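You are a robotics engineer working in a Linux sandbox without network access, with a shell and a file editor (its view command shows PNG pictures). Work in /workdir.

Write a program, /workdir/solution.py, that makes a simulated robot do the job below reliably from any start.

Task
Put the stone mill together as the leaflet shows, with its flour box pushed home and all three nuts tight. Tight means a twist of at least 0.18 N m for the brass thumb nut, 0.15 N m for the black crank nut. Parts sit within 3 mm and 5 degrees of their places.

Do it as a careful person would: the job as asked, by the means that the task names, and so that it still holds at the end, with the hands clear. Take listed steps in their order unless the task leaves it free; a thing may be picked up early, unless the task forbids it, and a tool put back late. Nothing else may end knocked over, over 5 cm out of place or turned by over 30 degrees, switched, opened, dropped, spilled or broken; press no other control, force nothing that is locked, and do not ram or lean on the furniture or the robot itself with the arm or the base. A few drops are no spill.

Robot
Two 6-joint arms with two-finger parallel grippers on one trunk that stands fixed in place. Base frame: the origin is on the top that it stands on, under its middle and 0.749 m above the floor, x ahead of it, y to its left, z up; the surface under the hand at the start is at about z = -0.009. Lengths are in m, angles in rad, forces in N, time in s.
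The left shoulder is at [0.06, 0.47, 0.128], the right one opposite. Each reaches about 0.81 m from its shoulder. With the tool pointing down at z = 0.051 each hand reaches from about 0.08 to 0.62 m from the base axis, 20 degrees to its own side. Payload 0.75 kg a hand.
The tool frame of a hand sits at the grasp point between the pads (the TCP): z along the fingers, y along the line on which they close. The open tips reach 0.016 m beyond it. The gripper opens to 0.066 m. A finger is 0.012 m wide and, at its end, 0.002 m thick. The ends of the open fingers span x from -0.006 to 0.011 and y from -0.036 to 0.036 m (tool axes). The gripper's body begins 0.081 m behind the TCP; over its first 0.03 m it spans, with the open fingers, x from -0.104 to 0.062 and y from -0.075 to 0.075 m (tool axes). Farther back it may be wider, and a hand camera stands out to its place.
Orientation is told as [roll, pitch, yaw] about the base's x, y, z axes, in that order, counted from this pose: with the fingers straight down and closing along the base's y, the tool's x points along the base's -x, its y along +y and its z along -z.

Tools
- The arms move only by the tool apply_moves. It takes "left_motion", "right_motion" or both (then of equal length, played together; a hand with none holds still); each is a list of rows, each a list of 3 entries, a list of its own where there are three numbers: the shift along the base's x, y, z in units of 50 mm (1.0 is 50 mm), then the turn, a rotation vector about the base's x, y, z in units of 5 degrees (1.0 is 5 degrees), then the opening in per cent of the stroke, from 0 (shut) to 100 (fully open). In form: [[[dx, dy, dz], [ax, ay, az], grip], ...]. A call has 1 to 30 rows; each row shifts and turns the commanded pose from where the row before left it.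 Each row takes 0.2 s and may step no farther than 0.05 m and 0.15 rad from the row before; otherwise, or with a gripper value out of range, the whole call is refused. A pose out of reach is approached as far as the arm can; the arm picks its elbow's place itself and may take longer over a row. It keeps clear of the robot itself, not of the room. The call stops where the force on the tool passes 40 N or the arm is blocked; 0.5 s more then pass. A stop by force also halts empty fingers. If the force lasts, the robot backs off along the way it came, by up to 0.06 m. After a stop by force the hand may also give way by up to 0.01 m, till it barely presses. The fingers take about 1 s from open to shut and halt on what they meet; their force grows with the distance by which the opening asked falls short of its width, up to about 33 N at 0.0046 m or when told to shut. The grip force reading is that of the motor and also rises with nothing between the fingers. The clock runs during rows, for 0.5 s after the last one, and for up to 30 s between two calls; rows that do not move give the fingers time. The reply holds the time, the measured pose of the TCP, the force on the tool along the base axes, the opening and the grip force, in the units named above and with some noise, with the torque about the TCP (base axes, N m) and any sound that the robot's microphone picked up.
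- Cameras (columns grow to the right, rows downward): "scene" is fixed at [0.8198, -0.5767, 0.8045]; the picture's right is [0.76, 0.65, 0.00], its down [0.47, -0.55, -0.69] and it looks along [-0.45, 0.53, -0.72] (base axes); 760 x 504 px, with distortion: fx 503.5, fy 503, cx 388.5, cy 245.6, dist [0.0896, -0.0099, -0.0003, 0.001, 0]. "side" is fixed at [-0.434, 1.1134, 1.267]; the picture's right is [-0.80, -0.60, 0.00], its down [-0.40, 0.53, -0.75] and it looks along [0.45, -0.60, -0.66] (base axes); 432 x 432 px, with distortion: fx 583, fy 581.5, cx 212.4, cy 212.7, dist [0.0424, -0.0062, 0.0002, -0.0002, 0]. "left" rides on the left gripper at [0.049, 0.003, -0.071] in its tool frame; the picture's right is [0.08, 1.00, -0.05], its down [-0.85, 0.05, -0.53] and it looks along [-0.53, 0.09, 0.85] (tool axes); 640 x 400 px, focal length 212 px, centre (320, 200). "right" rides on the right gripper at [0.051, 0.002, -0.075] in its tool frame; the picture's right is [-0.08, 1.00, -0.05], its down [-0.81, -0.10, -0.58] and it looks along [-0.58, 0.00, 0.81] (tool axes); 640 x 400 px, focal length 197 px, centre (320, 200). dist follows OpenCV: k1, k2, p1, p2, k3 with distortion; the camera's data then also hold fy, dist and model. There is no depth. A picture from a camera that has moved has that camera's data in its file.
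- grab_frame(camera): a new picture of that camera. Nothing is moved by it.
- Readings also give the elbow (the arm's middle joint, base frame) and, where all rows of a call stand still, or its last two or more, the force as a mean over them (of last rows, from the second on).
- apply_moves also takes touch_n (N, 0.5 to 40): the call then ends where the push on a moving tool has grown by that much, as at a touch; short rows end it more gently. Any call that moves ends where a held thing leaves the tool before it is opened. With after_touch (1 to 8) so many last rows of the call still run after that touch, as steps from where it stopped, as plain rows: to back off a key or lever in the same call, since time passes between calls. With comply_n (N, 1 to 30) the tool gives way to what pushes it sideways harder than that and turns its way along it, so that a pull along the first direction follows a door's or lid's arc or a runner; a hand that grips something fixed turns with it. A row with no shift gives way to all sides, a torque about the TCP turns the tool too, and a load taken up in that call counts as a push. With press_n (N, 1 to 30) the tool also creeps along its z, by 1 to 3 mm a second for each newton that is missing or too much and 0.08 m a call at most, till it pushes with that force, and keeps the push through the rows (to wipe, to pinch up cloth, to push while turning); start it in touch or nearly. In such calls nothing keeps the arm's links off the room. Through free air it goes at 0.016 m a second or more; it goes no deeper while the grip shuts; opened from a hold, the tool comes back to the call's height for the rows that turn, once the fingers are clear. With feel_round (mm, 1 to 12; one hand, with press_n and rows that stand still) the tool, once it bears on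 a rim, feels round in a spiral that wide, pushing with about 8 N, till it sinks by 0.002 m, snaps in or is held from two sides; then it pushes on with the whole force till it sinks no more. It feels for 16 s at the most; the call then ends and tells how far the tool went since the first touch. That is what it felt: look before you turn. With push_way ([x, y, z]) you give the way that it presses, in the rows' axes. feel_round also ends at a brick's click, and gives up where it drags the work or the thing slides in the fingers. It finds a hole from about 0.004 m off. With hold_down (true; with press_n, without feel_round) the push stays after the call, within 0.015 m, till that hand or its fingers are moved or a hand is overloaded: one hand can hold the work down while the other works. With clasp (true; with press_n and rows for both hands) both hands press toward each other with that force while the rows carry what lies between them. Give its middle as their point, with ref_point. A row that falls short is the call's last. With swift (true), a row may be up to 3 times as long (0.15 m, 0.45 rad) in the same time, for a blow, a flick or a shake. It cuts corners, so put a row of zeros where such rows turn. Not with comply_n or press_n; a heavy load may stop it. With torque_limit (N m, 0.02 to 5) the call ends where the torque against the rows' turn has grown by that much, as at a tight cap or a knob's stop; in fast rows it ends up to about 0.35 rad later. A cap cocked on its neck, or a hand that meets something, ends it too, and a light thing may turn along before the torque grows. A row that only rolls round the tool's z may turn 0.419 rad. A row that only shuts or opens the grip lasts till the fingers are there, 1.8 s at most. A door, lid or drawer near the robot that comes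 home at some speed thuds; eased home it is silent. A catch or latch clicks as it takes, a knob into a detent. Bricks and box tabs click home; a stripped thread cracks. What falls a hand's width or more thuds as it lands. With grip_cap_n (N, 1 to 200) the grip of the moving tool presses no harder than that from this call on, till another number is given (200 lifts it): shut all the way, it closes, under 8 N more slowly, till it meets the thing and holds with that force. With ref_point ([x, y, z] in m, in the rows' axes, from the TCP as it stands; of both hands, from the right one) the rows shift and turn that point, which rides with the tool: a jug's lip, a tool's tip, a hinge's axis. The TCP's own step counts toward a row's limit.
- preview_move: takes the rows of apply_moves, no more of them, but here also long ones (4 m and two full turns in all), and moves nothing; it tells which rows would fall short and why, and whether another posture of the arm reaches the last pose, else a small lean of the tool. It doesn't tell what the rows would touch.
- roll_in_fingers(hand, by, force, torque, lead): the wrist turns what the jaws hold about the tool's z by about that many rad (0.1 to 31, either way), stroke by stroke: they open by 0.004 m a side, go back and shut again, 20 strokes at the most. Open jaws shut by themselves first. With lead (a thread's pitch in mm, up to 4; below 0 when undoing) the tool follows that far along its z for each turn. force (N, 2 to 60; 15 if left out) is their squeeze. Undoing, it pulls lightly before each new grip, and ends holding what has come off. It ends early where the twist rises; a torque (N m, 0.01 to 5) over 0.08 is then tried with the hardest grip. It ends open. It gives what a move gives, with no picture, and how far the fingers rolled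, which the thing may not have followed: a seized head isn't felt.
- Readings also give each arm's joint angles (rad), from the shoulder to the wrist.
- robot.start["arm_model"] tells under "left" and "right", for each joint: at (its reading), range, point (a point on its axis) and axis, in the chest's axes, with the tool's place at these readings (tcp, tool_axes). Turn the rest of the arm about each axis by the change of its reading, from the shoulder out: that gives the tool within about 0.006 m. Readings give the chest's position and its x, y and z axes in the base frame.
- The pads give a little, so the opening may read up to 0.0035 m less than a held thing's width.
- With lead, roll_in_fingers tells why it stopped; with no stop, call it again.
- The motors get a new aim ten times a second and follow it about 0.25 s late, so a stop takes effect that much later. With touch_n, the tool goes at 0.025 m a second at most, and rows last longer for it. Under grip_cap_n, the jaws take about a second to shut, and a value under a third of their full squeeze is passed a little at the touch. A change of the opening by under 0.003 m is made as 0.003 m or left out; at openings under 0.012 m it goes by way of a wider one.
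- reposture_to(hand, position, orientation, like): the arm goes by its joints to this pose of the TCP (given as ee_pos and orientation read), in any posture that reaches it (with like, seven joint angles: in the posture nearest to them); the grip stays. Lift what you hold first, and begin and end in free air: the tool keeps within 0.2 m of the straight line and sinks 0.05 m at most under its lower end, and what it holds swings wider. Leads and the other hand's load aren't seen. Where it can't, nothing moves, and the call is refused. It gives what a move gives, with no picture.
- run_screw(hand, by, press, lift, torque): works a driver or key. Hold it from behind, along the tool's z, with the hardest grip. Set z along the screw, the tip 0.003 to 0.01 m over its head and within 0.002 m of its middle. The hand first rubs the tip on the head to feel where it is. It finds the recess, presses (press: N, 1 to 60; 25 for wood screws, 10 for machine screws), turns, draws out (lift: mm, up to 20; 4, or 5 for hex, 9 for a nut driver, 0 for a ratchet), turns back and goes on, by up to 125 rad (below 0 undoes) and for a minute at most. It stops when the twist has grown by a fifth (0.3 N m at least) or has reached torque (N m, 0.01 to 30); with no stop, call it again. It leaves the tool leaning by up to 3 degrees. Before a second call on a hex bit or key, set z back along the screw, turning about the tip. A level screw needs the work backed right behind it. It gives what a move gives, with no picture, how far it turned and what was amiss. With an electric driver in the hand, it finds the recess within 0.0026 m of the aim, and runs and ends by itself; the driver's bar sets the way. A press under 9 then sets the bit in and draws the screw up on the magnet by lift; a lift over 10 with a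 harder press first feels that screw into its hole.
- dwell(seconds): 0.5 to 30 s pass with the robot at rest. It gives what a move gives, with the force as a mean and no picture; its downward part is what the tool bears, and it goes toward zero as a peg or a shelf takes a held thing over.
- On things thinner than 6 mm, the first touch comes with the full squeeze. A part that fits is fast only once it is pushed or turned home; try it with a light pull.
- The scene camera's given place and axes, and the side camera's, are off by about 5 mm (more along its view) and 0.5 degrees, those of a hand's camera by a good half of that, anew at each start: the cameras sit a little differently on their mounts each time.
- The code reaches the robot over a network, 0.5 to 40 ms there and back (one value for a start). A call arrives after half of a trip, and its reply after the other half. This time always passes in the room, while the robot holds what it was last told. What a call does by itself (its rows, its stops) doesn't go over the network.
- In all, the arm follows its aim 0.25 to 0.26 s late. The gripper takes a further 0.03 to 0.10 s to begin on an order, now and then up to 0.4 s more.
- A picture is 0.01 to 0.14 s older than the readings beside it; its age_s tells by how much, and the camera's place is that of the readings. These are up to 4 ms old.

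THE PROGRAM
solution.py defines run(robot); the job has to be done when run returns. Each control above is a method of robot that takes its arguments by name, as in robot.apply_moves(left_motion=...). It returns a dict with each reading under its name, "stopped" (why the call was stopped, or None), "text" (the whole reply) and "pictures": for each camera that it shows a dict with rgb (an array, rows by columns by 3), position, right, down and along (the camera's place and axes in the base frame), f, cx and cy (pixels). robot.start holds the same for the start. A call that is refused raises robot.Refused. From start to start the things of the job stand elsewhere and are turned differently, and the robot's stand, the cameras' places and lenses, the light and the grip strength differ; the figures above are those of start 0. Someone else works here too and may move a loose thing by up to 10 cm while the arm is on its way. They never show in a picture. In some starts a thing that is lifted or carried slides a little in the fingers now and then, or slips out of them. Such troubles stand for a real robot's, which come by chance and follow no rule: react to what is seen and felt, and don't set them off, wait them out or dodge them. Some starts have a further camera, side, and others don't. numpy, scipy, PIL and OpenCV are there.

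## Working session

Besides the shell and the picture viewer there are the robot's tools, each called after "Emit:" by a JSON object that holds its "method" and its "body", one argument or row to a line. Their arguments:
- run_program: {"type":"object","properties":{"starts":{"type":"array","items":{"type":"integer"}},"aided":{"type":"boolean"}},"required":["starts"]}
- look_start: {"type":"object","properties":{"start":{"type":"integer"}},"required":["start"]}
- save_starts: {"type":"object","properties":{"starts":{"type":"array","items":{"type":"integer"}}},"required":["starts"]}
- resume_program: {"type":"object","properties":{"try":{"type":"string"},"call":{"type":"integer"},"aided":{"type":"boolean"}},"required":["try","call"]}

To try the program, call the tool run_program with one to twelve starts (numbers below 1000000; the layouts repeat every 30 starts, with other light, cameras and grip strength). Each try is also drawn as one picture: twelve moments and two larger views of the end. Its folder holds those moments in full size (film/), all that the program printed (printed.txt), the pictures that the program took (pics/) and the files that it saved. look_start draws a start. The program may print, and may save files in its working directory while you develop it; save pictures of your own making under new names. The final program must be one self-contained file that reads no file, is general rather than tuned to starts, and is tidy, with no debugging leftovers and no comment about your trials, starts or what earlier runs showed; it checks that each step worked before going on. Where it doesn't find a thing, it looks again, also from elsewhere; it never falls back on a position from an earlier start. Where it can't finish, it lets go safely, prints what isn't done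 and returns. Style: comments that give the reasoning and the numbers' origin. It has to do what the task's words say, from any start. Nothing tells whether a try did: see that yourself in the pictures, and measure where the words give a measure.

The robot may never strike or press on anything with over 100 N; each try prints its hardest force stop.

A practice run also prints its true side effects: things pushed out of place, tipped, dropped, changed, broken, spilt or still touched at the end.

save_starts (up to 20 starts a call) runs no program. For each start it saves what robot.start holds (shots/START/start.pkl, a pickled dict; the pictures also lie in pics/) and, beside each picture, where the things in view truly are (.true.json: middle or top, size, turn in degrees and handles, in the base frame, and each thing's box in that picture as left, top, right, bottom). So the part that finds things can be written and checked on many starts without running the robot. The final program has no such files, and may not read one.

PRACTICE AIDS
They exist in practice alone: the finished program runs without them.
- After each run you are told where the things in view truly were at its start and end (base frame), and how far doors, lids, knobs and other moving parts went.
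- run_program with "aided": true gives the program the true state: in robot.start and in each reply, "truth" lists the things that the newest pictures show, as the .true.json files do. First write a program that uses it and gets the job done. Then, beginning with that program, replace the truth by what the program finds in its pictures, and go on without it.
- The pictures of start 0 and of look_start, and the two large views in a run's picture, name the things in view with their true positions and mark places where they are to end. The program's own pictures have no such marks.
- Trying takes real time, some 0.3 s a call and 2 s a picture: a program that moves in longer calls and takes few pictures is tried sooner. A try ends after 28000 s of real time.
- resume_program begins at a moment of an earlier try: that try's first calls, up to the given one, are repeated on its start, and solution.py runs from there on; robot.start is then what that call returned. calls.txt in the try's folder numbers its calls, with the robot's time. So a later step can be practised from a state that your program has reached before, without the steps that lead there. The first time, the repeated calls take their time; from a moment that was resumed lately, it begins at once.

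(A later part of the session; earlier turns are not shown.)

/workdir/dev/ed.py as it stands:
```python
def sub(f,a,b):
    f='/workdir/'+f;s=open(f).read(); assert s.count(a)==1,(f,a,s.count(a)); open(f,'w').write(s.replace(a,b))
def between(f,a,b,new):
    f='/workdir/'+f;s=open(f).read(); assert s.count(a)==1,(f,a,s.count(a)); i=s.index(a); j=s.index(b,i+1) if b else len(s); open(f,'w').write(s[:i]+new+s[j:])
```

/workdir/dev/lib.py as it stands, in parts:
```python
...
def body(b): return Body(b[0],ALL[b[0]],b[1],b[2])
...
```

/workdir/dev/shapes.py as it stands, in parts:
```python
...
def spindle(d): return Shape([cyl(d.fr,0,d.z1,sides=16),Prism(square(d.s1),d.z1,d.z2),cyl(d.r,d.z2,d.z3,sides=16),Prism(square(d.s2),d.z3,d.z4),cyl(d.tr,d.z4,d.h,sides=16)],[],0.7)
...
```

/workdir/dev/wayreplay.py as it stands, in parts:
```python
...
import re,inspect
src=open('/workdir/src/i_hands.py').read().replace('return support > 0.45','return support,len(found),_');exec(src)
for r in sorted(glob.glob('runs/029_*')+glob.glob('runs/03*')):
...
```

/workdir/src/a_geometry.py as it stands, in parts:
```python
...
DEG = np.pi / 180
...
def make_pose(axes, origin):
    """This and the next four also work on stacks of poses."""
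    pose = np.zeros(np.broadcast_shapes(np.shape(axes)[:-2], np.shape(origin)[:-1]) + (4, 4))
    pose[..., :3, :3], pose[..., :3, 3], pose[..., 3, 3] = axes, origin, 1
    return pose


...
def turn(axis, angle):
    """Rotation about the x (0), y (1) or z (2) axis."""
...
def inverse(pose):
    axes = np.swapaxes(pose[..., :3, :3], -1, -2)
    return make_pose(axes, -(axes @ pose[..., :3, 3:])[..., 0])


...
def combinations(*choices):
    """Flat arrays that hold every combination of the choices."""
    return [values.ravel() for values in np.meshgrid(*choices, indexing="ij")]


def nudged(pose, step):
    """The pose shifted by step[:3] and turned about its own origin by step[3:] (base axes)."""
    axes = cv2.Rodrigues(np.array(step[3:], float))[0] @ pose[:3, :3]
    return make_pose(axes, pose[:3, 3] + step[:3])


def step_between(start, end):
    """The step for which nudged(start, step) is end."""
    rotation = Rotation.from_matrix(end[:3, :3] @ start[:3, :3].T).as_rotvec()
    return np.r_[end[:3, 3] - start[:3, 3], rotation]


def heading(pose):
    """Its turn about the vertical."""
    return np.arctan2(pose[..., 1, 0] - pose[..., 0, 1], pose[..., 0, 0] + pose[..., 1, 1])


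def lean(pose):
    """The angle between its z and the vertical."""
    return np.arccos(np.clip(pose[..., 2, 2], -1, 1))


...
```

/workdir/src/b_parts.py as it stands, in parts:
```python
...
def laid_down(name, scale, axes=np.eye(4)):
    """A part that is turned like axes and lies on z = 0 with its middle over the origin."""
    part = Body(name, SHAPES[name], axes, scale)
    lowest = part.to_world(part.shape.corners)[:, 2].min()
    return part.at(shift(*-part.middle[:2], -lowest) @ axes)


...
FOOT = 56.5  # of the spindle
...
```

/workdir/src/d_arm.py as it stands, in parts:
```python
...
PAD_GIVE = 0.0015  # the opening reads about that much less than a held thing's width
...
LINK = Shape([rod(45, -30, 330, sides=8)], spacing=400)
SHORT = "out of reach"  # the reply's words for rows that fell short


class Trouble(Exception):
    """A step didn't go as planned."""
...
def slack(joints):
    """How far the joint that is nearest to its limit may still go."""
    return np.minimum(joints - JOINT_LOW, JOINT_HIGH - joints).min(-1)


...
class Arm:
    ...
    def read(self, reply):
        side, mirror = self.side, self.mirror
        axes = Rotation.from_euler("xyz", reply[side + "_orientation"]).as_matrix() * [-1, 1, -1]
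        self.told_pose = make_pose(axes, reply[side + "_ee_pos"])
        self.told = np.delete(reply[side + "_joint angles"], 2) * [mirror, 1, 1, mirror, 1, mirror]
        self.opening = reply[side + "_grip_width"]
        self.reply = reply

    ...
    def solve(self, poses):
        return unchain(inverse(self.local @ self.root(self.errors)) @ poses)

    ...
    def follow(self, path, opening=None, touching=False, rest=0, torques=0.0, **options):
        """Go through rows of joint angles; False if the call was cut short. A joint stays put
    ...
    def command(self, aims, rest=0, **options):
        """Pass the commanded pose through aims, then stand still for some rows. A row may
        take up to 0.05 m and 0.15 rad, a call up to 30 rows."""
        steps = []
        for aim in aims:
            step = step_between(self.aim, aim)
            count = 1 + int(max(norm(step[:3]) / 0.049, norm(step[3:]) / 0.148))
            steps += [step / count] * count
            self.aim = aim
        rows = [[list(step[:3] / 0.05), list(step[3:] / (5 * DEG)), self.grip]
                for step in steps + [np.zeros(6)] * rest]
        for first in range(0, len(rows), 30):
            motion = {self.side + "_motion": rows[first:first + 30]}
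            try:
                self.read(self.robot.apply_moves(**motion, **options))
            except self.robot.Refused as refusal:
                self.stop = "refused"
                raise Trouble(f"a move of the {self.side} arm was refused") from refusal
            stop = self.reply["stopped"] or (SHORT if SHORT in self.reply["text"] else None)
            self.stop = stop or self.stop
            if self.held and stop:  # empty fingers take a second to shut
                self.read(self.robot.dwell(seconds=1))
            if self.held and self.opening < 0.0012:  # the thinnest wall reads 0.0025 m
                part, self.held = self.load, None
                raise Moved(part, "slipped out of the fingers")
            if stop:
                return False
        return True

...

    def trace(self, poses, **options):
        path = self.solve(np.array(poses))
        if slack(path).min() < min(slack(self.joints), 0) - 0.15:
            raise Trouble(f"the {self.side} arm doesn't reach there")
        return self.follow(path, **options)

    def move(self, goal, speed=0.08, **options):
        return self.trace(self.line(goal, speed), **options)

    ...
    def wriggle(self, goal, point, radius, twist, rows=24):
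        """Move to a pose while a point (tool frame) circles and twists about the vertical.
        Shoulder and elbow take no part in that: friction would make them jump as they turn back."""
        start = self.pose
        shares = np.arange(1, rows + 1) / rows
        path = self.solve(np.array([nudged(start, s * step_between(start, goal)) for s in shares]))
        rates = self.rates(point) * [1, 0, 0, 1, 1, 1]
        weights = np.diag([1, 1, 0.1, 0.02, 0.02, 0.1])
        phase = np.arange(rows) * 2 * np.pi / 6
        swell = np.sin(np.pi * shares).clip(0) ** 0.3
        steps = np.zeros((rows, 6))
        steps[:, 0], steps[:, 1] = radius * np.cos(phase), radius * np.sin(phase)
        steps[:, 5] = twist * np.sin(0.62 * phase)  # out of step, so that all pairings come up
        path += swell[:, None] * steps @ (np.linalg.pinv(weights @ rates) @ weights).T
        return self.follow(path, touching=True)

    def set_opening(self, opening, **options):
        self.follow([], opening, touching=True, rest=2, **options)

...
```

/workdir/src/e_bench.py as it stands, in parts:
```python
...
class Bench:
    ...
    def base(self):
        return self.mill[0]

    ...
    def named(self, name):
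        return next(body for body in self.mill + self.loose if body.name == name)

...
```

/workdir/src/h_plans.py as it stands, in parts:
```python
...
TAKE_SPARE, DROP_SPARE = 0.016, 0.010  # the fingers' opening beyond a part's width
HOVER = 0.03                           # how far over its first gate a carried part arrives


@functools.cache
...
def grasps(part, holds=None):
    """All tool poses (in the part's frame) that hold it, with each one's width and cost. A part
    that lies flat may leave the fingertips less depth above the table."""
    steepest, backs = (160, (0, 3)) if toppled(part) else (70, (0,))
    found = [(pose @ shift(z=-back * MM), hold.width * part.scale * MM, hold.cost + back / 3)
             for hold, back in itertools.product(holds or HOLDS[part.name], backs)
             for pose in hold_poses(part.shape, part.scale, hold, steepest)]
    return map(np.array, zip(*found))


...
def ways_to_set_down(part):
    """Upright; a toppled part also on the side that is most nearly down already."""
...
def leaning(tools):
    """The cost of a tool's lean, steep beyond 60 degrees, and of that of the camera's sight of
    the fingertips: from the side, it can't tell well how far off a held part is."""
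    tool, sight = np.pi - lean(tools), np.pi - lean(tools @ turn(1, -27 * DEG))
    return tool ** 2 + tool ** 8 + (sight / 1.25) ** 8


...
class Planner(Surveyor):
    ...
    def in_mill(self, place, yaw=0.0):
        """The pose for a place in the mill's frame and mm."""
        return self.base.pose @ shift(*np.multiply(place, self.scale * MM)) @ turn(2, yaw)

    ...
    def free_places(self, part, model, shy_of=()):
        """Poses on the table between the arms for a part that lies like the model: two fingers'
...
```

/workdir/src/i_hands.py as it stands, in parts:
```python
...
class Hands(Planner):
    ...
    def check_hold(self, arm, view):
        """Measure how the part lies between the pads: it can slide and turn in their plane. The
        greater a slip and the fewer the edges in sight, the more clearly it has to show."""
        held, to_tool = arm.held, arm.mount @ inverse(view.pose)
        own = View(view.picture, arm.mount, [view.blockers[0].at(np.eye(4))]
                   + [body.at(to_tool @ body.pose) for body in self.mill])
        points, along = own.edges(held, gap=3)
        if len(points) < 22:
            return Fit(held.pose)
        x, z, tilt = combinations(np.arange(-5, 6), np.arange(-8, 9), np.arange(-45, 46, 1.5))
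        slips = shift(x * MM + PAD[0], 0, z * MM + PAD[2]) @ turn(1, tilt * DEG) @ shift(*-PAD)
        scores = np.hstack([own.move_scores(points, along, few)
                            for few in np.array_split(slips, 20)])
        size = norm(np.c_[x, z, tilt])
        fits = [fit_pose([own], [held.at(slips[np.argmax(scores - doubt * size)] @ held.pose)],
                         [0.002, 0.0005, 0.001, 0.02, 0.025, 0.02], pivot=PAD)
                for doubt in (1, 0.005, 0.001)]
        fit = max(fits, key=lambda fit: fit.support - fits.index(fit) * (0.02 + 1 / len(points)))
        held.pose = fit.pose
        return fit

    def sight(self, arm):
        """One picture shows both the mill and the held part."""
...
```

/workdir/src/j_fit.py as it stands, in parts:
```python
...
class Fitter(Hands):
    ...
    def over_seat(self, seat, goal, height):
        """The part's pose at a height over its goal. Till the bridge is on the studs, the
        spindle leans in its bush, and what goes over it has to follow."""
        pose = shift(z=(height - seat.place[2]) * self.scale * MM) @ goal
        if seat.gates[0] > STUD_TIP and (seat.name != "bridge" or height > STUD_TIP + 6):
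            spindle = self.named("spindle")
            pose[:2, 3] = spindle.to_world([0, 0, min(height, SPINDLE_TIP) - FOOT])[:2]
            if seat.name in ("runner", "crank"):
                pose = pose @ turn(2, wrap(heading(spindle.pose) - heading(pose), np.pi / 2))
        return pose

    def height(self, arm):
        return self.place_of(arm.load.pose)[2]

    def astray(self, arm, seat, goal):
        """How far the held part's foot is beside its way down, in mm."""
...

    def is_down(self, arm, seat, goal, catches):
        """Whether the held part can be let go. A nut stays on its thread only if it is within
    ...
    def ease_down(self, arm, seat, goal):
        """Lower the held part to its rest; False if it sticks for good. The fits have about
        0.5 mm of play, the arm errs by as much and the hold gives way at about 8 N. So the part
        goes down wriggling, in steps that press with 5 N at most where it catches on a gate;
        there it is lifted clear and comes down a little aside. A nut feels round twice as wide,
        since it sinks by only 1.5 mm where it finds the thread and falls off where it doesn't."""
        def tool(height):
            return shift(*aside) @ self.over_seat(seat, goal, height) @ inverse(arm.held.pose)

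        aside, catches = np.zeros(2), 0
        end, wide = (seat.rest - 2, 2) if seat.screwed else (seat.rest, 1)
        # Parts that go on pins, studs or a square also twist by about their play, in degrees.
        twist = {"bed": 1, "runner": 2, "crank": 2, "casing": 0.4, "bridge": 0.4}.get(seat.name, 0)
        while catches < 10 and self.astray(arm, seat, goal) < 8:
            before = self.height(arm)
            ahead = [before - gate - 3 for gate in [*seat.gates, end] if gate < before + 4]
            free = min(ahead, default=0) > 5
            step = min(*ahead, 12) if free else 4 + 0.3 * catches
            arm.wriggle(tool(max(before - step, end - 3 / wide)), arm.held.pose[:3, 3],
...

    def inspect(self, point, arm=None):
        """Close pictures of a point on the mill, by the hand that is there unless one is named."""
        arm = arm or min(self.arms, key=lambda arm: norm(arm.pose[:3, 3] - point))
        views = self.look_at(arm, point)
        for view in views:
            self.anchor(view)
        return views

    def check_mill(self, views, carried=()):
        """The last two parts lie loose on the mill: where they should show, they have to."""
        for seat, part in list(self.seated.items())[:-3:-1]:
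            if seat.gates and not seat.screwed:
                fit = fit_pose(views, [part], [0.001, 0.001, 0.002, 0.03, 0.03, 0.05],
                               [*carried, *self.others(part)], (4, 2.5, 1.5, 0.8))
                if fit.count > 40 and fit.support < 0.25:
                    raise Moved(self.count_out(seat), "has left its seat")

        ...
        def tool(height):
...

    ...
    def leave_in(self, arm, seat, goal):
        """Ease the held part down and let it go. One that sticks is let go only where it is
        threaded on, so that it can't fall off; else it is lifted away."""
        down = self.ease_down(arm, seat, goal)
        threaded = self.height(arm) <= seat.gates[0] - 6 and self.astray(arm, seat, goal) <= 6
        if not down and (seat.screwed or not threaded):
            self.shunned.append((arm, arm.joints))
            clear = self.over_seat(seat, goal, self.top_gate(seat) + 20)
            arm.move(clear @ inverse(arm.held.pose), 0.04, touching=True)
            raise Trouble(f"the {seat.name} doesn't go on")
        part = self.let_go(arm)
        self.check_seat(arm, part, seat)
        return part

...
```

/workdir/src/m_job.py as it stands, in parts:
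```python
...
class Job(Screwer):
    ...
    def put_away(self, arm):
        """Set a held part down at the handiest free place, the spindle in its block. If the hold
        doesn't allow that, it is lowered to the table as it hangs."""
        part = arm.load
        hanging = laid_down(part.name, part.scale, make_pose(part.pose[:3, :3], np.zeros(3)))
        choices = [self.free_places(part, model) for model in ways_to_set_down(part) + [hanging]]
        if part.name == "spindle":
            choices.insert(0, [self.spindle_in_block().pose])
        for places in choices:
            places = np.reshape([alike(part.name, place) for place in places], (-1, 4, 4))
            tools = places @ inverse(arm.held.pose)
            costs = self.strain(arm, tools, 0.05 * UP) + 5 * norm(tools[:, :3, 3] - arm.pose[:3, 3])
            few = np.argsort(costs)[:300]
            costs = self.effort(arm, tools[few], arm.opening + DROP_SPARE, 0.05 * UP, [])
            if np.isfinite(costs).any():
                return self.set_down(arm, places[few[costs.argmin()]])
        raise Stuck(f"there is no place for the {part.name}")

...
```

```bash
cd /workdir && cat > /tmp/e.py <<'EOF'
import sys; sys.path.insert(0,'dev')
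from ed import *
# 1
sub('src/i_hands.py','''        x, z, tilt = combinations(np.arange(-5, 6), np.arange(-8, 9), np.arange(-45, 46, 1.5))
''','''        most = 9 if held.name == "crank nut" else 45  # its black, round outline suits any tilt
        x, z, tilt = combinations(range(-5, 6), range(-8, 9), np.arange(-most, most + 1, 1.5))
''')
# 2
sub('src/m_job.py','''        doesn't allow that, it is lowered to the table as it hangs."""
        part = arm.load
        hanging = laid_down(part.name, part.scale, make_pose(part.pose[:3, :3], np.zeros(3)))
        choices = [self.free_places(part, model) for model in ways_to_set_down(part) + [hanging]]
''','''        doesn't allow that, it is lowered as it hangs now, or as it does from an upright tool."""
        part = arm.load
        hanging = [laid_down(part.name, part.scale, make_pose(pose[:3, :3], np.zeros(3)))
                   for pose in (part.pose, turn(1, np.pi) @ arm.held.pose)]
        choices = [self.free_places(part, model) for model in ways_to_set_down(part) + hanging]
''')
# 3, 11
between('src/j_fit.py','''        aside, catches = np.zeros(2), 0
''','''    def inspect(self''','''        aside, catches, level = np.zeros(2), 0, np.inf
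        end, wide = (seat.rest - 2, 2) if seat.screwed else (seat.rest, 1)
        # Parts that go on pins, studs or a square also twist by about their play, in degrees.
        twist = {"bed": 1, "runner": 2, "crank": 2, "casing": 0.4, "bridge": 0.4}.get(seat.name, 0)
        # The loose spindle goes along with the wriggling, which leaves more to the spiral.
        spiral = 0.0006 if seat.name in ("runner", "bridge") else 0.0004 * wide
        while catches < 10 and self.astray(arm, seat, goal) < 8:
            before = self.height(arm)
            ahead = [before - gate - 3 for gate in [*seat.gates, end] if gate < before + 4]
            free = min(ahead, default=0) > 5
            step = min(*ahead, 12) if free else 4 + 0.3 * catches
            arm.wriggle(tool(max(before - step, end - 3 / wide)), arm.held.pose[:3, 3],
                        0.0006 if free else 0.001 * wide, twist * (1 + catches / 3) * DEG,
                        6 if free else 12 * wide)
            caught = before - self.height(arm) < 1
            low = self.height(arm) < (seat.rest + 2.5 if caught else end + 0.5)
            # A long part tips between the pads before it holds the hand up; only a look tells.
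            if low or caught or (seat.name in ("bridge", "crank") and not free):
                self.sight(arm)
                if low and self.is_down(arm, seat, goal, catches):
                    return True
                caught |= before - self.height(arm) < 1 or (low and seat.screwed)
            if caught:
                if self.height(arm) < level - 5:  # at a further gate the search begins anew
                    catches, level = 0, self.height(arm)
                past_gates = self.height(arm) < min(seat.gates[-1] - 3, end + 10)
                if catches and past_gates and not seat.screwed:
                    return True  # only the hand keeps it from sliding home
                catches += 1
                aside = spiral * catches ** 0.65 * turn(2, 2.4 * catches)[:2, 0]
                arm.move(tool(self.height(arm) + 4), 0.02, touching=True)
                self.sight(arm)
            elif free:
                aside = np.zeros(2)
        return False

''')
sub('src/j_fit.py','''there it is lifted clear and comes down a little aside. A nut feels round twice as wide,
        since it sinks by only 1.5 mm where it finds the thread and falls off where it doesn't."""''','''there it is lifted clear and comes down again along a spiral. A nut feels round twice as
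        wide: it sinks by only 1.5 mm where it finds the thread, and falls off where it doesn't."""''')
# 4
sub('src/j_fit.py','''        threaded = self.height(arm) <= seat.gates[0] - 6 and self.astray(arm, seat, goal) <= 6
''','''        depth = 10 if seat.name == "crank" else 6  # above the square, its handle would tip it off
        threaded = self.height(arm) <= seat.gates[0] - depth and self.astray(arm, seat, goal) <= 6
''')
# 5
sub('src/j_fit.py','''        spindle = self.named("spindle")
        views, others = self.inspect(''','''        spindle = self.named("spindle")
        if any(body.name == "bridge" for body in self.mill):  # that has set it upright
            spindle.pose = self.in_mill((0, 0, FOOT), heading(inverse(self.base.pose) @ spindle.pose))
        views, others = self.inspect(''')
# 7
sub('src/j_fit.py','The last two parts lie loose','The last three parts lie loose')
sub('src/j_fit.py','[:-3:-1]','[:-4:-1]')
# 8
sub('src/d_arm.py','''            if self.held and stop:  # empty fingers take a second to shut
                self.read(self.robot.dwell(seconds=1))
            if self.held and self.opening < 0.0012:  # the thinnest wall reads 0.0025 m
                part, self.held = self.load, None
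''','''            if self.held and (GONE in str(stop) or self.opening < PAD_GIVE):
                part, self.held = self.load, None
                self.set_opening(max(width, 0.012))  # they may have shut on something else
''')
sub('src/d_arm.py','''        steps = []
        for aim in aims:''','''        steps, width = [], self.opening
        for aim in aims:''')
sub('src/d_arm.py','''SHORT = "out of reach"  # the reply's words for rows that fell short
''','''SHORT, GONE = "out of reach", "left the tool"  # the reply's words for a short row, a lost part
''')
# 10
sub('src/d_arm.py','''    def trace(self, poses, **options):
        path = self.solve(np.array(poses))
        if slack(path).min() < min(slack(self.joints), 0) - 0.15:
            raise Trouble(f"the {self.side} arm doesn't reach there")
        return self.follow(path, **options)
''','''    def path(self, poses):
        path = self.solve(np.array(poses))
        if slack(path).min() < min(slack(self.joints), 0) - 0.15:
            raise Trouble(f"the {self.side} arm doesn't reach there")
        return path

    def trace(self, poses, **options):
        return self.follow(self.path(poses), **options)
''')
sub('src/d_arm.py','''        path = self.solve(np.array([nudged(start, s * step_between(start, goal)) for s in shares]))
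''','''        path = self.path([nudged(start, share * step_between(start, goal)) for share in shares])
''')
# 9
sub('src/h_plans.py','''    return map(np.array, zip(*found))
''','''    poses, widths, costs = map(np.array, zip(*found))
    if part.name == "spindle":  # seen along its axis, it doesn't show how it leans or is turned
        costs += 2 * np.cos(lean(poses @ SIGHT)) ** 8
    return poses, widths, costs
''')
sub('src/h_plans.py','lean(tools @ turn(1, -27 * DEG))','lean(tools @ SIGHT)')
sub('src/h_plans.py','''carried part arrives
''','''carried part arrives
SIGHT = turn(1, -27 * DEG)             # from the hand's camera to the fingertips, as a tool's z
''')
EOF
python /tmp/e.py && dev/build.sh dev/x_job.py && python dev/holdreplay.py 033_start303:1153,1157 032_start274:1076,1081; grep -n "trace(" src/*.py; cat dev/hooks.py; cat dev/lib.py
```

```text
1153 0.52 103 [-0.2 -0.1  0.5 -0.   0.1  0. ] lean 0 [0] 0.2s
1157 0.58 103 [ 0.4 -0.1 -0.5  0.2  0.2 -0.1] lean 43 [43] 0.2s
1076 0.52 144 [-0.3  0.2  0.4 -0.   0.3 -0. ] lean 0 [0] 0.2s
1081 0.67 142 [-0.  -0.  -1.2 -0.2 -2.   0.1] lean 27 [29] 0.2s
src/d_arm.py:319:    def trace(self, poses, **options):
src/d_arm.py:323:        return self.trace(self.line(goal, speed), **options)
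src/l_nuts.py:95:        arm.trace(tools, touching=True)
src/l_nuts.py:132:            arm.trace([tool], touching=True)
src/l_nuts.py:156:                if not arm.trace(stroke[1:], touching=True, torque_limit=limit):
src/l_nuts.py:167:                arm.trace(stroke[reached::-1])


# ---------------------------------------------------------------- dev only
import pickle, sys, time, traceback
np.set_printoptions(precision=2, suppress=True, linewidth=220)
class Tap:
    def __init__(s, robot, n=0):
        s.t0 = time.time(); s.r = robot; s.start = robot.start; s.Refused = robot.Refused; s.n = n; s.t = 0; s.truth = {}; s.last = []
        s.f = open('out.log', 'w'); s.views = []; s.moves = []; s.take(robot.start); s.texts = open('texts.log', 'w')
    def take(s, r):
        s.t = r.get('t', s.t)
        if r.get('truth') and r.get('pictures'):
            s.last = r['truth']
            for t in r['truth']:
                s.truth[(t['name'], tuple(t['centre']))] = t
    def __getattr__(s, k):
        def call(**kw):
            s.n += 1
            if time.time() - s.t0 > LIMIT: raise RuntimeError('out of real time')
            try: r = getattr(s.r, k)(**kw)
            except s.Refused as e: log('   REFUSED', k, e); raise
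            s.take(r)
            L = [l for l in r.get('text', '').split('\n') if l and not l.startswith(('left_', 'right_', 'chest', 't:', 'left joints', 'right joints'))]
            if k != 'grab_frame': print(s.n, k, {a: (len(b) if a.endswith('motion') else b) for a, b in kw.items()}, L, file=s.texts)
            if r.get('stopped'): log('   STOP', k, r['stopped'])
            for l in L:
                if 'out of reach' in l: log('   REACH', l[-90:])
                if 'sound' in l.lower() or 'heard' in l.lower(): log('   SOUND', l)
            return r
        return call
TAP = None; DRY = False; LIMIT = 1e9
def log(*a):
    if TAP is None: print(*a)
    else: print('[%d %.0fs]' % (TAP.n, TAP.t), *a, file=TAP.f, flush=True)
def wrap_method(cls, name):
    def deco(fn):
        old = getattr(cls, name)
        setattr(cls, name, lambda self, *a, **k: fn(old, self, *a, **k))
    return deco
def brief(b): return None if b is None else (b.name, b.pose.copy(), b.scale)
@wrap_method(Bench, 'look')
def _(old, self, arm):
    v = old(self, arm); v.n = TAP.n
    TAP.views.append(dict(n=TAP.n, side=arm.side, pose=v.pose.copy(), tool=arm.pose, told=arm.told, told_pose=arm.told_pose, opening=arm.opening, mount=arm.mount, other=(self.other(arm).joints, self.other(arm).opening),
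                          mill=[brief(b) for b in self.mill], loose=[brief(b) for b in self.loose], held={a.side: brief(a.held) for a in self.arms}, truth=TAP.last, scale=self.scale))
    return v
@wrap_method(Arm, 'follow')
def _(old, self, path, *a, **k):
    q0, l0 = self.joints, self.lead.copy()
    r = old(self, path, *a, **k)
    TAP.moves.append(dict(n=TAP.n, side=self.side, q0=q0, l0=l0, path=np.array(path), q1=self.joints, l1=self.lead.copy(), k=k, ok=r, held=self.held and self.held.name, F=self.reply[self.side + '_wrist_force'], T=self.reply[self.side + '_ft_torque'], w=self.opening, g=self.reply[self.side + '_finger_force']))
    return r
def dev_run(robot, fn, n=0):
    global TAP
    TAP = Tap(robot, n); t = time.process_time()
    try: fn(TAP)
    except Exception:
        log(traceback.format_exc()); print('CRASH', traceback.format_exc()[-300:])
    log('cpu', time.process_time() - t)
    pickle.dump((TAP.views, TAP.moves), open('log.pkl', 'wb')); TAP.texts.close()
def overlay(view,bodies,others=(),k=3,crop=None,rot=True,pad=12,size=None):
    P=[view.project(view.edges(b,[*others,*[o for o in bodies if o is not b]])[0]) for b in bodies]
    if crop=='auto':
        A=np.vstack(P)
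        if len(A)==0: A=np.array([[0,0],view.size])
        c=(A.min(0)+A.max(0))/2;h=min((A.max(0)-A.min(0)).max()/2+pad,199)
        c=np.clip(c,h,view.size-h);crop=(int(c[0]-h),int(c[1]-h),int(c[0]-h)+int(2*h),int(c[1]-h)+int(2*h))
    if crop is None: crop=(0,0,*view.size)
    im=view.picture['rgb'].astype(np.float32)[crop[1]:crop[3],crop[0]:crop[2]]
    if size: k=size/max(im.shape[:2])
    im=cv2.resize(im,None,fx=k,fy=k,interpolation=cv2.INTER_CUBIC).clip(0,255)
    im=(255*(im/255)**0.8).astype(np.uint8)
    for i,p in enumerate(P):
        for u in (p-crop[:2]+0.5)*k-0.5: cv2.circle(im,(int(round(u[0]*8)),int(round(u[1]*8))),6,[(0,255,0),(255,0,255),(0,255,255),(255,255,0)][i%4],-1,cv2.LINE_AA,3)
    return np.ascontiguousarray(im[::-1,::-1]) if rot and view.size[0]==640 else im
TN={'flour box':'box','brass bush':'bush','grey bed stone':'bed','steel spindle':'spindle','beige runner stone':'runner','stone casing':'casing','wooden hopper':'hopper','black pillar':'pillar','green bridge':'bridge','orange crank':'crank','brass thumb nut':'thumb nut','black crank nut':'crank nut','spindle block':'block'}
def true_bodies(T,sc):
    out=[]
    for t in T:
        P=shift(*t['centre'][:2],t['foot_top_z'][0])@turn(2,t['yaw']*DEG)
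        if t['name']=='leaflet': out.append(Body('leaflet',LEAFLET,P,t['size'][0]/.420))
        elif t['name'] in TN:
            n=TN[t['name']];S=SHAPES[n]
            if n in('casing','bridge','box','bed'):P=P@turn(2,np.pi/2)
            out.append(Body(n,S,P@shift(*(-S.middle[:2]*sc*MM)),sc))
    return out

import os
from PIL import Image
def note(view, bodies, tag='', others=()):
    if TAP is None or DRY: return
    os.makedirs('ov', exist_ok=True)
    Image.fromarray(overlay(view, bodies, others, crop='auto', size=480, pad=25)).save('ov/%04d%s.jpg' % (getattr(view, 'n', TAP.n), tag), quality=90)
def mm(step): return np.r_[step[:3] * 1000, step[3:] / DEG].round(1)
def true_now(name): return [(t['centre'], t['yaw'], t['tilt'], t['foot_top_z']) for t in TAP.last if TN.get(t['name']) == name]
class Pk(pickle.Pickler):
    def persistent_id(s, o):
        if o is TAP: return 'tap'
        if isinstance(o, Seat): return SEATS.index(o)
        if isinstance(o, type) and globals().get(o.__name__) is o: return o.__name__
        if isinstance(o, Shape):
            for k, v in {**globals(), **SHAPES}.items():
                if v is o: return k
class Up(pickle.Unpickler):
    def persistent_load(s, k): return TAP if k == 'tap' else SEATS[k] if isinstance(k, int) else {**globals(), **SHAPES}[k]
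def save_state(J, tag):
    if DRY: return
    with open('state_%d.pkl' % TAP.n, 'wb') as f: Pk(f).dump(J.__dict__)
    pickle.dump((TAP.views, TAP.moves), open('log.pkl', 'wb'))
def load_state(cls, path):
    J = cls.__new__(cls); J.__dict__.update(Up(open(path, 'rb')).load()); TAP.n = int(path.split('_')[-1][:-4])
    for a in J.arms: a.read(TAP.start)
    TAP.start = pickle.load(open('/workdir/shots/%d/start.pkl' % (int(path.split('start')[1].split('/')[0]) % 30), 'rb'))
    return J
def in_mill(J, P): return np.r_[J.mill[0].to_shape(P[:3, 3]), step_between(np.eye(4), inverse(J.mill[0].pose @ turn(2, heading(inverse(J.mill[0].pose) @ P))) @ P)[3:5] / DEG, heading(inverse(J.mill[0].pose) @ P) / DEG].round(1)
def true_in_mill(J, name):
    return [(J.mill[0].to_shape(np.r_[c[:2], z[0]]).round(1).tolist(), round(y - heading(J.mill[0].pose) / DEG), t) for c, y, t, z in true_now(name) if norm(c[:2] - J.mill[0].pose[:2, 3]) < .12]
def after(cls, name, before=None):
    """log after a method, whatever way it ends; a fault in the logging must not end the run"""
    def deco(fn):
        old = getattr(cls, name)
        def new(self, *a, **k):
            r = b = None
            try: b = before and before(self, *a, **k)
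            except Exception: log('HOOK', name, traceback.format_exc()[-200:])
            try: r = old(self, *a, **k); return r
            finally:
                try: fn(self, r, b, *a, **k)
                except Exception: log('HOOK', name, traceback.format_exc()[-200:])
        setattr(cls, name, new)
    return deco
_print = print
def print(*a, **k):
    _print(*a, **k)
    if not k and TAP: log('PRINT', *a)
def tilt_of(g): return round(lean(g @ turn(0, np.pi)) / DEG * np.sign(g[2, 0]))
@after(Hands, 'spot', lambda s, p, *a: p.pose)
def _(s, f, P, part, views, reach):
    if not QUIET: log('  spot', part.name, f and 'sup %.2f n %d' % (f.support, f.count), mm(step_between(P, part.pose)), 'z %.1f' % ((part.pose[2, 3] - s.table) * 1000), '' if f else true_now(part.name)); note(views[-1], [part], 'spot')
@after(Hands, 'check_hold', lambda s, arm, v: arm.held.pose)
def _(s, f, P, arm, view):
    log('  hold', 'sup %.2f n %d' % (f.support, f.count), mm(step_between(P, arm.held.pose)), 'w %.1f' % (arm.opening * 1000))
    note(view, [arm.held.at(view.pose @ inverse(arm.mount) @ arm.held.pose)] + (s.mill if norm(arm.pose[:2, 3] - s.mill[0].pose[:2, 3]) < (.22 if arm.held.name == 'box' else .1) else []), 'hold')
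QUIET = []
@after(MillFinder, 'anchor', lambda s, v, *a: v.pose @ shift(z=.09))
def _(s, c, P, *a): QUIET or log('  anchor', None if c is None else mm(step_between(P, c @ P)))
@after(MillFinder, 'calibrate', lambda s, b: QUIET.append(1))
def _(s, V, _, b): QUIET.pop(); log('MILL', b.pose[:3, 3] * 1000, 'yaw %.1f scale %.4f' % (heading(b.pose) / DEG, b.scale), V and len(V), [round(t['size'][2] / .1484, 3) for t in TAP.truth.values() if 'steel' in t['name']], [round(t['yaw'] + 90) for t in TAP.truth.values() if t['name'] == 'leaflet'])
@after(Hands, 'tell_way_up', lambda s, *a: QUIET.append(1))
def _(s, r, _, p, V): QUIET.pop(); log('WAYUP', r, p.name, p.middle * 1000, p.pose[:3, 2], true_now(p.name)); [note(v, [p], 'way') for v in V]
@after(Hands, 'track_down')
def _(s, r, _, name, last): log('TRACKED', name, last * 1000, s.loose[-1].name, s.loose[-1].middle * 1000, true_now(name))
@after(Surveyor, 'fit_leaflet')
def _(s, r, _, *a): log('LEAFLET', [(b.pose[:2, 3] * 1000, round(heading(b.pose) / DEG)) for b in r], [(t['centre'][:2], t['yaw']) for t in TAP.truth.values() if t['name'] == 'leaflet'])
@after(Surveyor, 'identify')
def _(s, r, _, names, views, *a):
    log('IDENT', len(views), '%d/%d' % (len(r), len(names)), *['%s:%.0f%s' % (p.name, 1000 * min([norm(p.middle[:2] - t['centre'][:2]) for t in TAP.truth.values() if TN.get(t['name']) == p.name] or [-.001]), '^%d' % (lean(p.pose) / DEG) * bool(lean(p.pose) > .1)) for p in r])
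@after(Arm, 'settle', lambda *a, **k: TAP.n)
def _(s, r, n, goal, *a, **k): log('  settle', TAP.n - n, mm(step_between(goal, s.pose)))
TRACE = []
def traced(s, r, _, goal, *a, **k):
    if TRACE and s.held:
        log('    to', in_mill(TRACE[0], goal @ s.held.pose)[[0, 2]], 'err', mm(step_between(goal @ s.held.pose, s.pose @ s.held.pose)), 'F', np.array(s.reply[s.side + '_wrist_force']).round(), 'push %.0f' % PUSH[0] if 'torques' in k else '')
PUSH = [0]
after(Arm, 'push', lambda s, g, p, f: PUSH.__setitem__(0, norm(f)))(lambda *a: 0)
after(Arm, 'move')(traced); after(Arm, 'wriggle')(traced)
@after(Fitter, 'ease_down', lambda s, *a: (TRACE.append(s), TAP.n)[1])
def _(s, r, n, a, seat, goal): TRACE.clear(); log(' EASE', seat.name, r, TAP.n - n, a.held and in_mill(s, a.pose @ a.held.pose), true_in_mill(s, seat.name))
@after(Drawer, 'slide', lambda s, *a: TRACE.append(s))
def _(s, r, n, a, *_): TRACE.clear(); log(' SLIDE', r, a.held and in_mill(s, a.pose @ a.held.pose))
@after(Fitter, 'measure_spindle')
def _(s, r, _, arm): log(' SPINDLE', in_mill(s, s.named('spindle').pose), true_in_mill(s, 'spindle'))
@after(Fitter, 'measure_among')
def _(s, r, _, part, poses, views):
    log(' SEEN', part.name, len(views), '%.2f' % r, in_mill(s, part.pose), true_in_mill(s, part.name))
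    for v in views: note(v, [part], 'seen', s.others(part))
@after(Hands, 'reach_for', lambda s, part, plan, *o: log('REACH', part.name, plan.arm.side, 'cost %.1f tilt %d w %.0f' % (plan.cost, tilt_of(plan.grasp), plan.width * 1000), part.pose[:3, 3] * 1000, '->', plan.goal[:3, 3] * 1000))
def _(*a): pass
TW = []
@after(Screwer, 'twist')
def _(s, r, *a): TW.append(r)
@after(Screwer, 'pull_tight')
def _(s, r, _, arm, T): s.look(arm); log(' PULL', np.array(TW), true_in_mill(s, s.mill[-1].name), true_in_mill(s, 'crank')); TW.clear()
@after(Screwer, 'screw', lambda s, arm, T, nut, seat: log('SCREW', nut.name, arm.side, 'arc', 7.5 * (len(T) - 1), 'tilt', round(180 - lean(T[0]) / DEG), in_mill(s, nut.pose)))
def _(s, r, *a): log(' SCREWED', r)
@after(Screwer, 'cage')
def _(s, r, _, plan, *a): v = s.look(plan.arm); log('CAGE', plan.arm.side, tilt_of(plan.grasp), true_in_mill(s, 'crank')); note(v, [s.named('crank')], 'cage')
@after(Job, 'get_bearings')
def _(s, *a): save_state(s, 'bearings')
@wrap_method(Job, 'do_step')
def _(old, s, seat):
    if s.mill: save_state(s, 'before ' + seat.name)
    log('=====', seat.name); old(s, seat)
@after(Screwer, 'crank_error')
def _(s, r, *a): log('CRANK', r / DEG, true_in_mill(s, 'crank'))
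import glob,sys,pickle,time
sys.path.insert(0,'/workdir/dev')
for _f in sorted(glob.glob('/workdir/src/*.py')): exec(compile(open(_f).read(),_f,'exec'))
from mont import mont
import truth
np.set_printoptions(precision=2,suppress=True,linewidth=220)
def overlay(view,bodies,others=(),k=3,crop=None,rot=True,pad=12,size=None):
    P=[view.project(view.edges(b,[*others,*[o for o in bodies if o is not b]])[0]) for b in bodies]
    if crop=='auto':
        A=np.vstack(P)
        if len(A)==0: A=np.array([[0,0],view.size])
        c=(A.min(0)+A.max(0))/2;h=min((A.max(0)-A.min(0)).max()/2+pad,199)
        c=np.clip(c,h,view.size-h);crop=(int(c[0]-h),int(c[1]-h),int(c[0]-h)+int(2*h),int(c[1]-h)+int(2*h))
    if crop is None: crop=(0,0,*view.size)
    im=view.picture['rgb'].astype(np.float32)[crop[1]:crop[3],crop[0]:crop[2]]
    if size: k=size/max(im.shape[:2])
    im=cv2.resize(im,None,fx=k,fy=k,interpolation=cv2.INTER_CUBIC).clip(0,255)
    im=(255*(im/255)**0.8).astype(np.uint8)
    for i,p in enumerate(P):
        for u in (p-crop[:2]+0.5)*k-0.5: cv2.circle(im,(int(round(u[0]*8)),int(round(u[1]*8))),6,[(0,255,0),(255,0,255),(0,255,255),(255,255,0)][i%4],-1,cv2.LINE_AA,3)
    return np.ascontiguousarray(im[::-1,::-1]) if rot and view.size[0]==640 else im
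from scipy.spatial import cKDTree
R0=np.diag([-1.,1,-1])
def rpose(r,h): return make_pose(Rotation.from_euler('xyz',r[h+'_orientation']).as_matrix()@R0,r[h+'_ee_pos'])
def coarse(v,b,reach=40,rolls=(-4,-2,0,2,4),zooms=(0.94,0.97,1,1.03,1.06)):
    best=(-1,b.pose)
    ax=unit(b.middle-v.eye)
    for r in rolls:
        for z in zooms:
            P=shift(*v.eye)@nudged(np.eye(4),np.r_[(z-1)*(b.middle-v.eye),ax*r*DEG])@shift(*-v.eye)@b.pose
            for re in (reach,8):
                pts,al=v.edges(b.at(P),gap=5)
                if len(pts)<8: s=-1;break
                S=v.shift_scores(pts,al,re);j,i=np.unravel_index(S.argmax(),S.shape);s=S.max()
                c=pts.mean(0);a=unit(c-v.eye);a2=v.rays(v.project(c)+[i-re,j-re])
                P=shift(*v.eye)@nudged(np.eye(4),np.r_[0,0,0,np.cross(a,a2)])@shift(*-v.eye)@P
            if s>best[0]: best=(s,P)
    return best
def fitdims(fn,D,free,obs,spreads=(3,2,1.5,1,1),sig=3.0,verbose=True):
    """obs: list of dict(views,pose,prior,leeway,scale); fn(D)->Shape"""
    D=dict(D)
    for sp in spreads:
        S=fn(D);pert=[]
        feat=lambda P,T:np.c_[P,3*unit(T)]
        for k in free:
            S2=fn({**D,k:D[k]+0.02});pert.append((S2,cKDTree(feat(S2.points,S2.tangents))))
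        fn(D)
        n=len(free);H=np.eye(n)/sig**2;g=np.zeros(n);sup=[];keep=[]
        for o in obs:
            b=Body('x',S,o['pose'],o.get('scale',1))
            f=fit_pose(o['views'],[b],o['leeway'],spreads=(sp,),prior=o['prior'],others=o.get('others',()));o['pose']=f.pose;b=b.at(f.pose);sup.append(f.support);o['fit']=f
            J=[];W=[];Rr=[]
            for v in o['views']:
                P,A=v.edges(b,o.get('others',()))
                if len(P)<3: continue
                m,w,sl=match_edges(v,P,A,sp);Pl=b.to_shape(P);Al=A@b.pose[:3,:3]
                cols=[]
                for S2,T in pert:
                    i=T.query(feat(Pl,Al))[1];d=S2.points[i]-Pl;t2=unit(S2.tangents[i]);d-=t2*np.sum(d*t2,1)[:,None]
                    d[norm(d)>0.06]=0
                    cols.append(np.sum(sl*(d@b.pose[:3,:3].T*b.scale*MM),1)/0.02)
                J.append(np.c_[np.array(cols).T,sl,np.cross(P-b.pose[:3,3],sl)]);W.append(w);Rr.append(m)
            if not J: continue
            J=np.vstack(J);W=np.concatenate(W)/2.25;Rr=np.concatenate(Rr)
            A=(J.T*W)@J;bb=(J.T*W)@Rr;K=np.diag(1/np.maximum(o['leeway'],1e-6)**2)
            A[n:,n:]+=K;bb[n:]+=K@step_between(o['pose'],o['prior'])
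            X=np.linalg.solve(A[n:,n:],np.c_[A[n:,:n],bb[n:]]);H+=A[:n,:n]-A[:n,n:]@X[:,:n];g+=bb[:n]-A[:n,n:]@X[:,n];keep.append((o,X))
        dx=np.linalg.solve(H,g)
        for o,X in keep:o['pose']=nudged(o['pose'],X[:,n]-X[:,:n]@dx)
        for k,x in zip(free,dx):D[k]=float(D[k]+x)
    if verbose:
        print('support',np.round(np.mean(sup),3),np.round(np.min(sup),3))
        print(', '.join(f'{k}={D[k]:.2f}({s:.2f})' for k,s in zip(free,np.sqrt(np.diag(np.linalg.inv(H))))))
    return D
def fingers0(w=66,m=1.5):
    P=[]
    for s in(-1,1):
        yy=lambda a,b:sorted((s*a,s*b))
        P.append(Prism(oblong(-30-m,24+m,*yy(w/2+7.4-m,w/2+37+m)),-64,16+m,top=oblong(-2.2-m,7.6+m,*yy(w/2-m,w/2+1.5+m))))
    return Shape(P,[],50)
def tips0(w=66):
    P=[]
    for s in(-1,1):
        yy=lambda a,b:sorted((s*a,s*b))
        P.append(Prism(oblong(-19.9,17.75,*yy(w/2+4.74,w/2+24.4)),-35,16,top=oblong(-2.23,7.61,*yy(w/2,w/2+1.53))))
    S=Shape(P,[],0.5);k=S.points[:,2]>-20
    for a in('points','tangents','face_a','face_b','crease'):setattr(S,a,getattr(S,a)[k])
    S.crease[:]=False
    return S
def mount0(pic,r,h):
    v=View(pic);v.pose=inverse(rpose(r,h))@v.pose
    b=Body('f',tips0(r[h+'_grip_width']*1000),np.eye(4));P,A=v.edges(b);Sx=v.shift_scores(P,A,25);j,i=np.unravel_index(cv2.blur(Sx,(5,5)).argmax(),Sx.shape)
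    c=np.array([0,0,0.005]);a2=v.rays(v.project(c)+[i-25,j-25]);t=v.eye+a2*norm(c-v.eye)-c
    f=fit_pose([v],[b.at(shift(*t))],[.003]*3+[.005]*3,spreads=(8,6,4,3,2,1),prior=np.eye(4))
    return inverse(f.pose)@v.pose,v.pose,f.support
import json
from PIL import Image
def load_pic(run,n,cam):
    calls=[int(l.split()[0]) for l in open(f'{run}/calls.txt') if 'grab' in l]
    fs=sorted([x for x in glob.glob(f'{run}/pics/*.png') if '/000_' not in x],key=lambda x:int(x.split('/')[-1].split('_')[0]))
    f=fs[calls.index(n)-len(calls)];assert cam in f.split('/')[-1],(f,cam)
    p=json.load(open(f[:-3]+'json'));p['rgb']=np.array(Image.open(f).convert('RGB'));return p
class Fake:
    def __init__(s,n): s.start=pickle.load(open(f'/workdir/shots/{n%30}/start.pkl','rb'))
def set_arm(a,q,w=0.066):
    a.told=np.array(q,float);a.told_pose=a.forward(a.told);a.opening=w
TN={'flour box':'box','brass bush':'bush','grey bed stone':'bed','steel spindle':'spindle','beige runner stone':'runner','stone casing':'casing','wooden hopper':'hopper','black pillar':'pillar','green bridge':'bridge','orange crank':'crank','brass thumb nut':'thumb nut','black crank nut':'crank nut','spindle block':'block'}
def true_bodies(T,sc):
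    out=[]
    for t in T:
        P=shift(*t['centre'][:2],t['foot_top_z'][0])@turn(2,t['yaw']*DEG)
        if t['name']=='leaflet': out.append(Body('leaflet',LEAFLET,P,t['size'][0]/.420))
        elif t['name'] in TN:
            n=TN[t['name']];S=SHAPES[n]
            if n in('casing','bridge','box','bed'):P=P@turn(2,np.pi/2)
            out.append(Body(n,S,P@shift(*(-S.middle[:2]*sc*MM)),sc))
    return out
def layout(cls,s):
    J=cls(Fake(s));T=truth.things(s);J.scale=truth.scale(T)*1.031;J.loose=true_bodies(T,J.scale);J.table=min(b.pose[2,3] for b in J.loose)
    P=pickle.load(open('/workdir/dev/mills.pkl','rb'))[s];P=(P[0] if isinstance(P,(tuple,list)) else P).copy();P[2,3]=J.table
    h=[heading(b.pose)+np.pi/2 for b in J.loose if b.name=='leaflet']
    if np.cos(heading(P)-(h[0] if h else 0))<0 and s not in(20,):P=P@turn(2,np.pi)
    J.mill=[Body('base',BASE,P,J.scale)]
    for a in J.arms:set_arm(a,[0,-.55,1.7,0,1.7,0])
    return J
ALL={**SHAPES,'base':BASE,'leaflet':LEAFLET}
def body(b): return Body(b[0],ALL[b[0]],b[1],b[2])
def logged_view(r,v): return View(load_pic(r,v['n'],v['side']),v['pose'],[Body('g',gripper_shape(round(v['opening']*1000)),v['tool'])])
class Up(pickle.Unpickler):
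    def persistent_load(s,k): return None if k=='tap' else SEATS[k] if isinstance(k,int) else {**globals(),**SHAPES}[k]
class Rec:
    """a recorded survey run"""
    def __init__(s,r,cls=None):
        s.r=r;s.views,_=pickle.load(open(r+'/log.pkl','rb'));s.extra=pickle.load(open(r+'/extra.pkl','rb'));s.n=int(r.split('start')[1])
        cls=cls or Surveyor;J=s.J=cls.__new__(cls);J.__dict__.update(Up(open(sorted(glob.glob(r+'/state_*.pkl'),key=lambda f:int(f.split('_')[-1][:-4]))[0],'rb')).load())
        s.truth=true_bodies(s.extra['truth'],J.scale)
    def view(s,v,pose=None):
        V=logged_view(s.r,v);V.n=v['n']
        if pose is not None: V.blockers[0].pose=pose@inverse(V.pose)@V.blockers[0].pose;V.pose=pose
        o=s.J.arms[v['side']=='left'];sh,el,t=o.frames(v['other'][0])
        V.blockers+=[Body('g',gripper_shape(round(v['other'][1]*1000)),t),Body('f',LINK,el),Body('u',LINK,sh@turn(1,.2))]
        return V
    def survey(s):
        D={v['n']:v for v in s.views};return [s.view(D[n],P) for n,P in s.extra['views']]
    def fixed(s): return [View(load_pic(s.r,n,c)) for n,c in zip(s.extra['fixed'],('scene','side'))]
```

```bash
cd /workdir && python - <<'EOF'
import sys; sys.path.insert(0,'dev')
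from ed import *
sub('src/d_arm.py','''            if self.held and (GONE in str(stop) or self.opening < PAD_GIVE):
''','''            empty = self.opening < 0.0012  # the thinnest wall reads 0.0025 m
            if self.held and (empty or GONE in str(stop)):
''')
EOF
grep -v "settle\|anchor\|    to \|  spot\|  hold" runs/033_start325/out.log | awk -F'[][ ]' '$2>=1215 && $2<=1250' | cut -c1-200; echo; grep -v "settle\|anchor\|    to \|  spot\|  hold" runs/033_start323/out.log | awk -F'[][ ]' '$2>=640 && $2<=860' | cut -c1-200; grep -n "def count_in" -A22 src/e_bench.py
```

```text
[1225 2439s]  EASE crank True 21 [ -1.3  -2.7 190.1   0.1  -0.8 -84.6] [([-0.7, -35.4, 200.9], -86, 0)]
[1236 2453s]  SEEN crank 2 0.30 [ -0.9  -0.8 187.1  -6.4   8.3 -80.9] [([6.5, -43.1, 172.2], -85, 22)]
[1236 2453s] PRINT At the crank: the crank isn't where it was.
[1236 2453s] STATE before crank cpu 433 ['327940']
[1236 2453s] ===== crank
[1243 2464s]  SEEN crank 2 0.30 [ -0.8  -0.9 187.1  -6.9   8.2 -81.1] [([6.5, -43.1, 172.2], -85, 22)]

[641 1324s]  SPINDLE [ 0.1  0.6 56.4 -0.9  0.7 90. ] [([-1.4, 1.3, 57.1], 0, 1)]
[641 1324s] REACH bridge left cost 3.6 tilt -10 w 27 [450.    85.    -6.02] -> [326.35  50.82 141.76]
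[676 1390s]    STOP apply_moves stopped in row 12 (left hand): the held thing left the tool; the commanded pose is now the measured one
[678 1392s]  EASE bridge True 15 [  0.6  -0.7 155.4   1.9   0.5 179.7] [([80.1, 10.5, 0.0], 82, 180)]
[682 1396s]  SEEN bridge 1 0.26 [  -0.3    0.3  148.2   -1.3    1.  -179.9] [([80.1, 10.5, 0.0], 82, 180)]
[690 1411s]  SEEN bridge 2 0.26 [  -3.3    1.9  206.2   -1.5    6.1 -179.5] [([80.1, 10.5, 0.0], 82, 180)]
[690 1411s] PRINT At the bridge: the bridge isn't where it was.
[690 1411s] STATE before bridge cpu 343 ['325100']
[690 1411s] ===== bridge
[696 1423s]  SEEN bridge 2 0.25 [ -2.5   2.8 190.2  -1.    9.7 179.5] [([80.1, 10.5, 0.0], 82, 180)]
[718 1465s] TRACKED bridge [322.65  52.42   0.  ] bridge [402.    63.    -1.21] [([0.403, 0.064, -0.001], 84.0, 180, [-0.006, 0.004])]
[725 1483s]  SPINDLE [ 0.1  0.6 56.4  0.3 -1.3 91.1] [([-0.4, 0.2, 57.1], 2, 1)]
[725 1483s] REACH bridge left cost 0.9 tilt 25 w 0 [402.    63.    -6.02] -> [437.   123.62  -6.02]
[740 1527s] PRINT At the bridge: the bridge had to be dragged into reach.
[740 1527s] STATE before bridge cpu 378 ['325100']
[740 1527s] ===== bridge
[756 1549s] TRACKED bridge [437.   123.62  -0.  ] bridge [408.    76.    -1.21] [([0.409, 0.077, -0.001], 80.0, 180, [-0.006, 0.004])]
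[763 1568s]  SPINDLE [ 0.1  0.6 56.5  0.3 -1.3 90.6] [([-0.4, 0.2, 57.1], 2, 1)]
[763 1568s] REACH bridge left cost 0.8 tilt 15 w 0 [408.    76.    -6.02] -> [443.   136.62  -6.02]
[778 1614s] PRINT At the bridge: the bridge had to be dragged into reach.
[778 1614s] STATE before bridge cpu 411 ['325100']
[778 1614s] ===== bridge
[794 1636s] TRACKED bridge [443.   136.62  -0.  ] bridge [414.    88.    -1.21] [([0.409, 0.077, -0.001], 80.0, 180, [-0.006, 0.004])]
[801 1655s]  SPINDLE [ 0.1  0.6 56.4  0.4 -1.3 91.5] [([-0.4, 0.2, 57.1], 2, 1)]
[801 1655s] REACH bridge left cost 6.5 tilt -30 w 25 [414.    88.    -6.02] -> [326.35  50.82 141.76]
[832 1717s]  EASE bridge True 11 [  -0.2    0.2  154.1   -1.1    0.  -179.4] [([-0.4, 0.2, 153.7], 91, 179)]
[835 1721s]  SEEN bridge 1 0.78 [  -0.2    0.6  155.2   -1.1    0.  -179.5] [([-0.4, 0.2, 153.7], 91, 180)]
[835 1721s] STATE before thumb nut cpu 432 ['325100']
[835 1721s] ===== thumb nut
[835 1721s] REACH thumb nut right cost 2.6 tilt -20 w 25 [ 155.   -302.     -6.02] -> [328.52  -3.05 151.39]
65:    def count_in(self, part, seat):
66-        """From now on the part belongs to the mill."""
67-        self.loose.remove(part)
68-        self.mill.append(part)
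69-        self.seated[seat] = part
70-
71-    def count_out(self, seat):
72-        """Put a seat back on the list; gives the part that was in it."""
73-        self.todo = [other for other in SEATS if other is seat or other in self.todo]
74-        self.mill.remove(self.seated[seat])
75-        return self.seated.pop(seat)
76-
77-    def room(self, arm, joints, opening=None, held=None, ignore=(), floor=0.0, other=None):
78-        """For each row of joint angles, the gap (up to 0.05 m) between everything else and the
79-        arm with the held part. The table counts as lower by floor; other stands for the other
80-        arm's bodies where it will be elsewhere by then."""
81-        joints = np.atleast_2d(joints)
82-        centres, radii = arm.balls(joints, opening)
83-        gripper = len(radii) - 18  # after its balls come nine each of upper arm and forearm
84-        # The robot keeps its gripper some centimetres off its own upper arm.
85-        own = norm(centres[:, :gripper:3, None] - centres[:, None, gripper:gripper + 9:2])
86-        own = (own - radii[:gripper:3, None]).min((1, 2)) - 0.075
87-        if held is not None:
```

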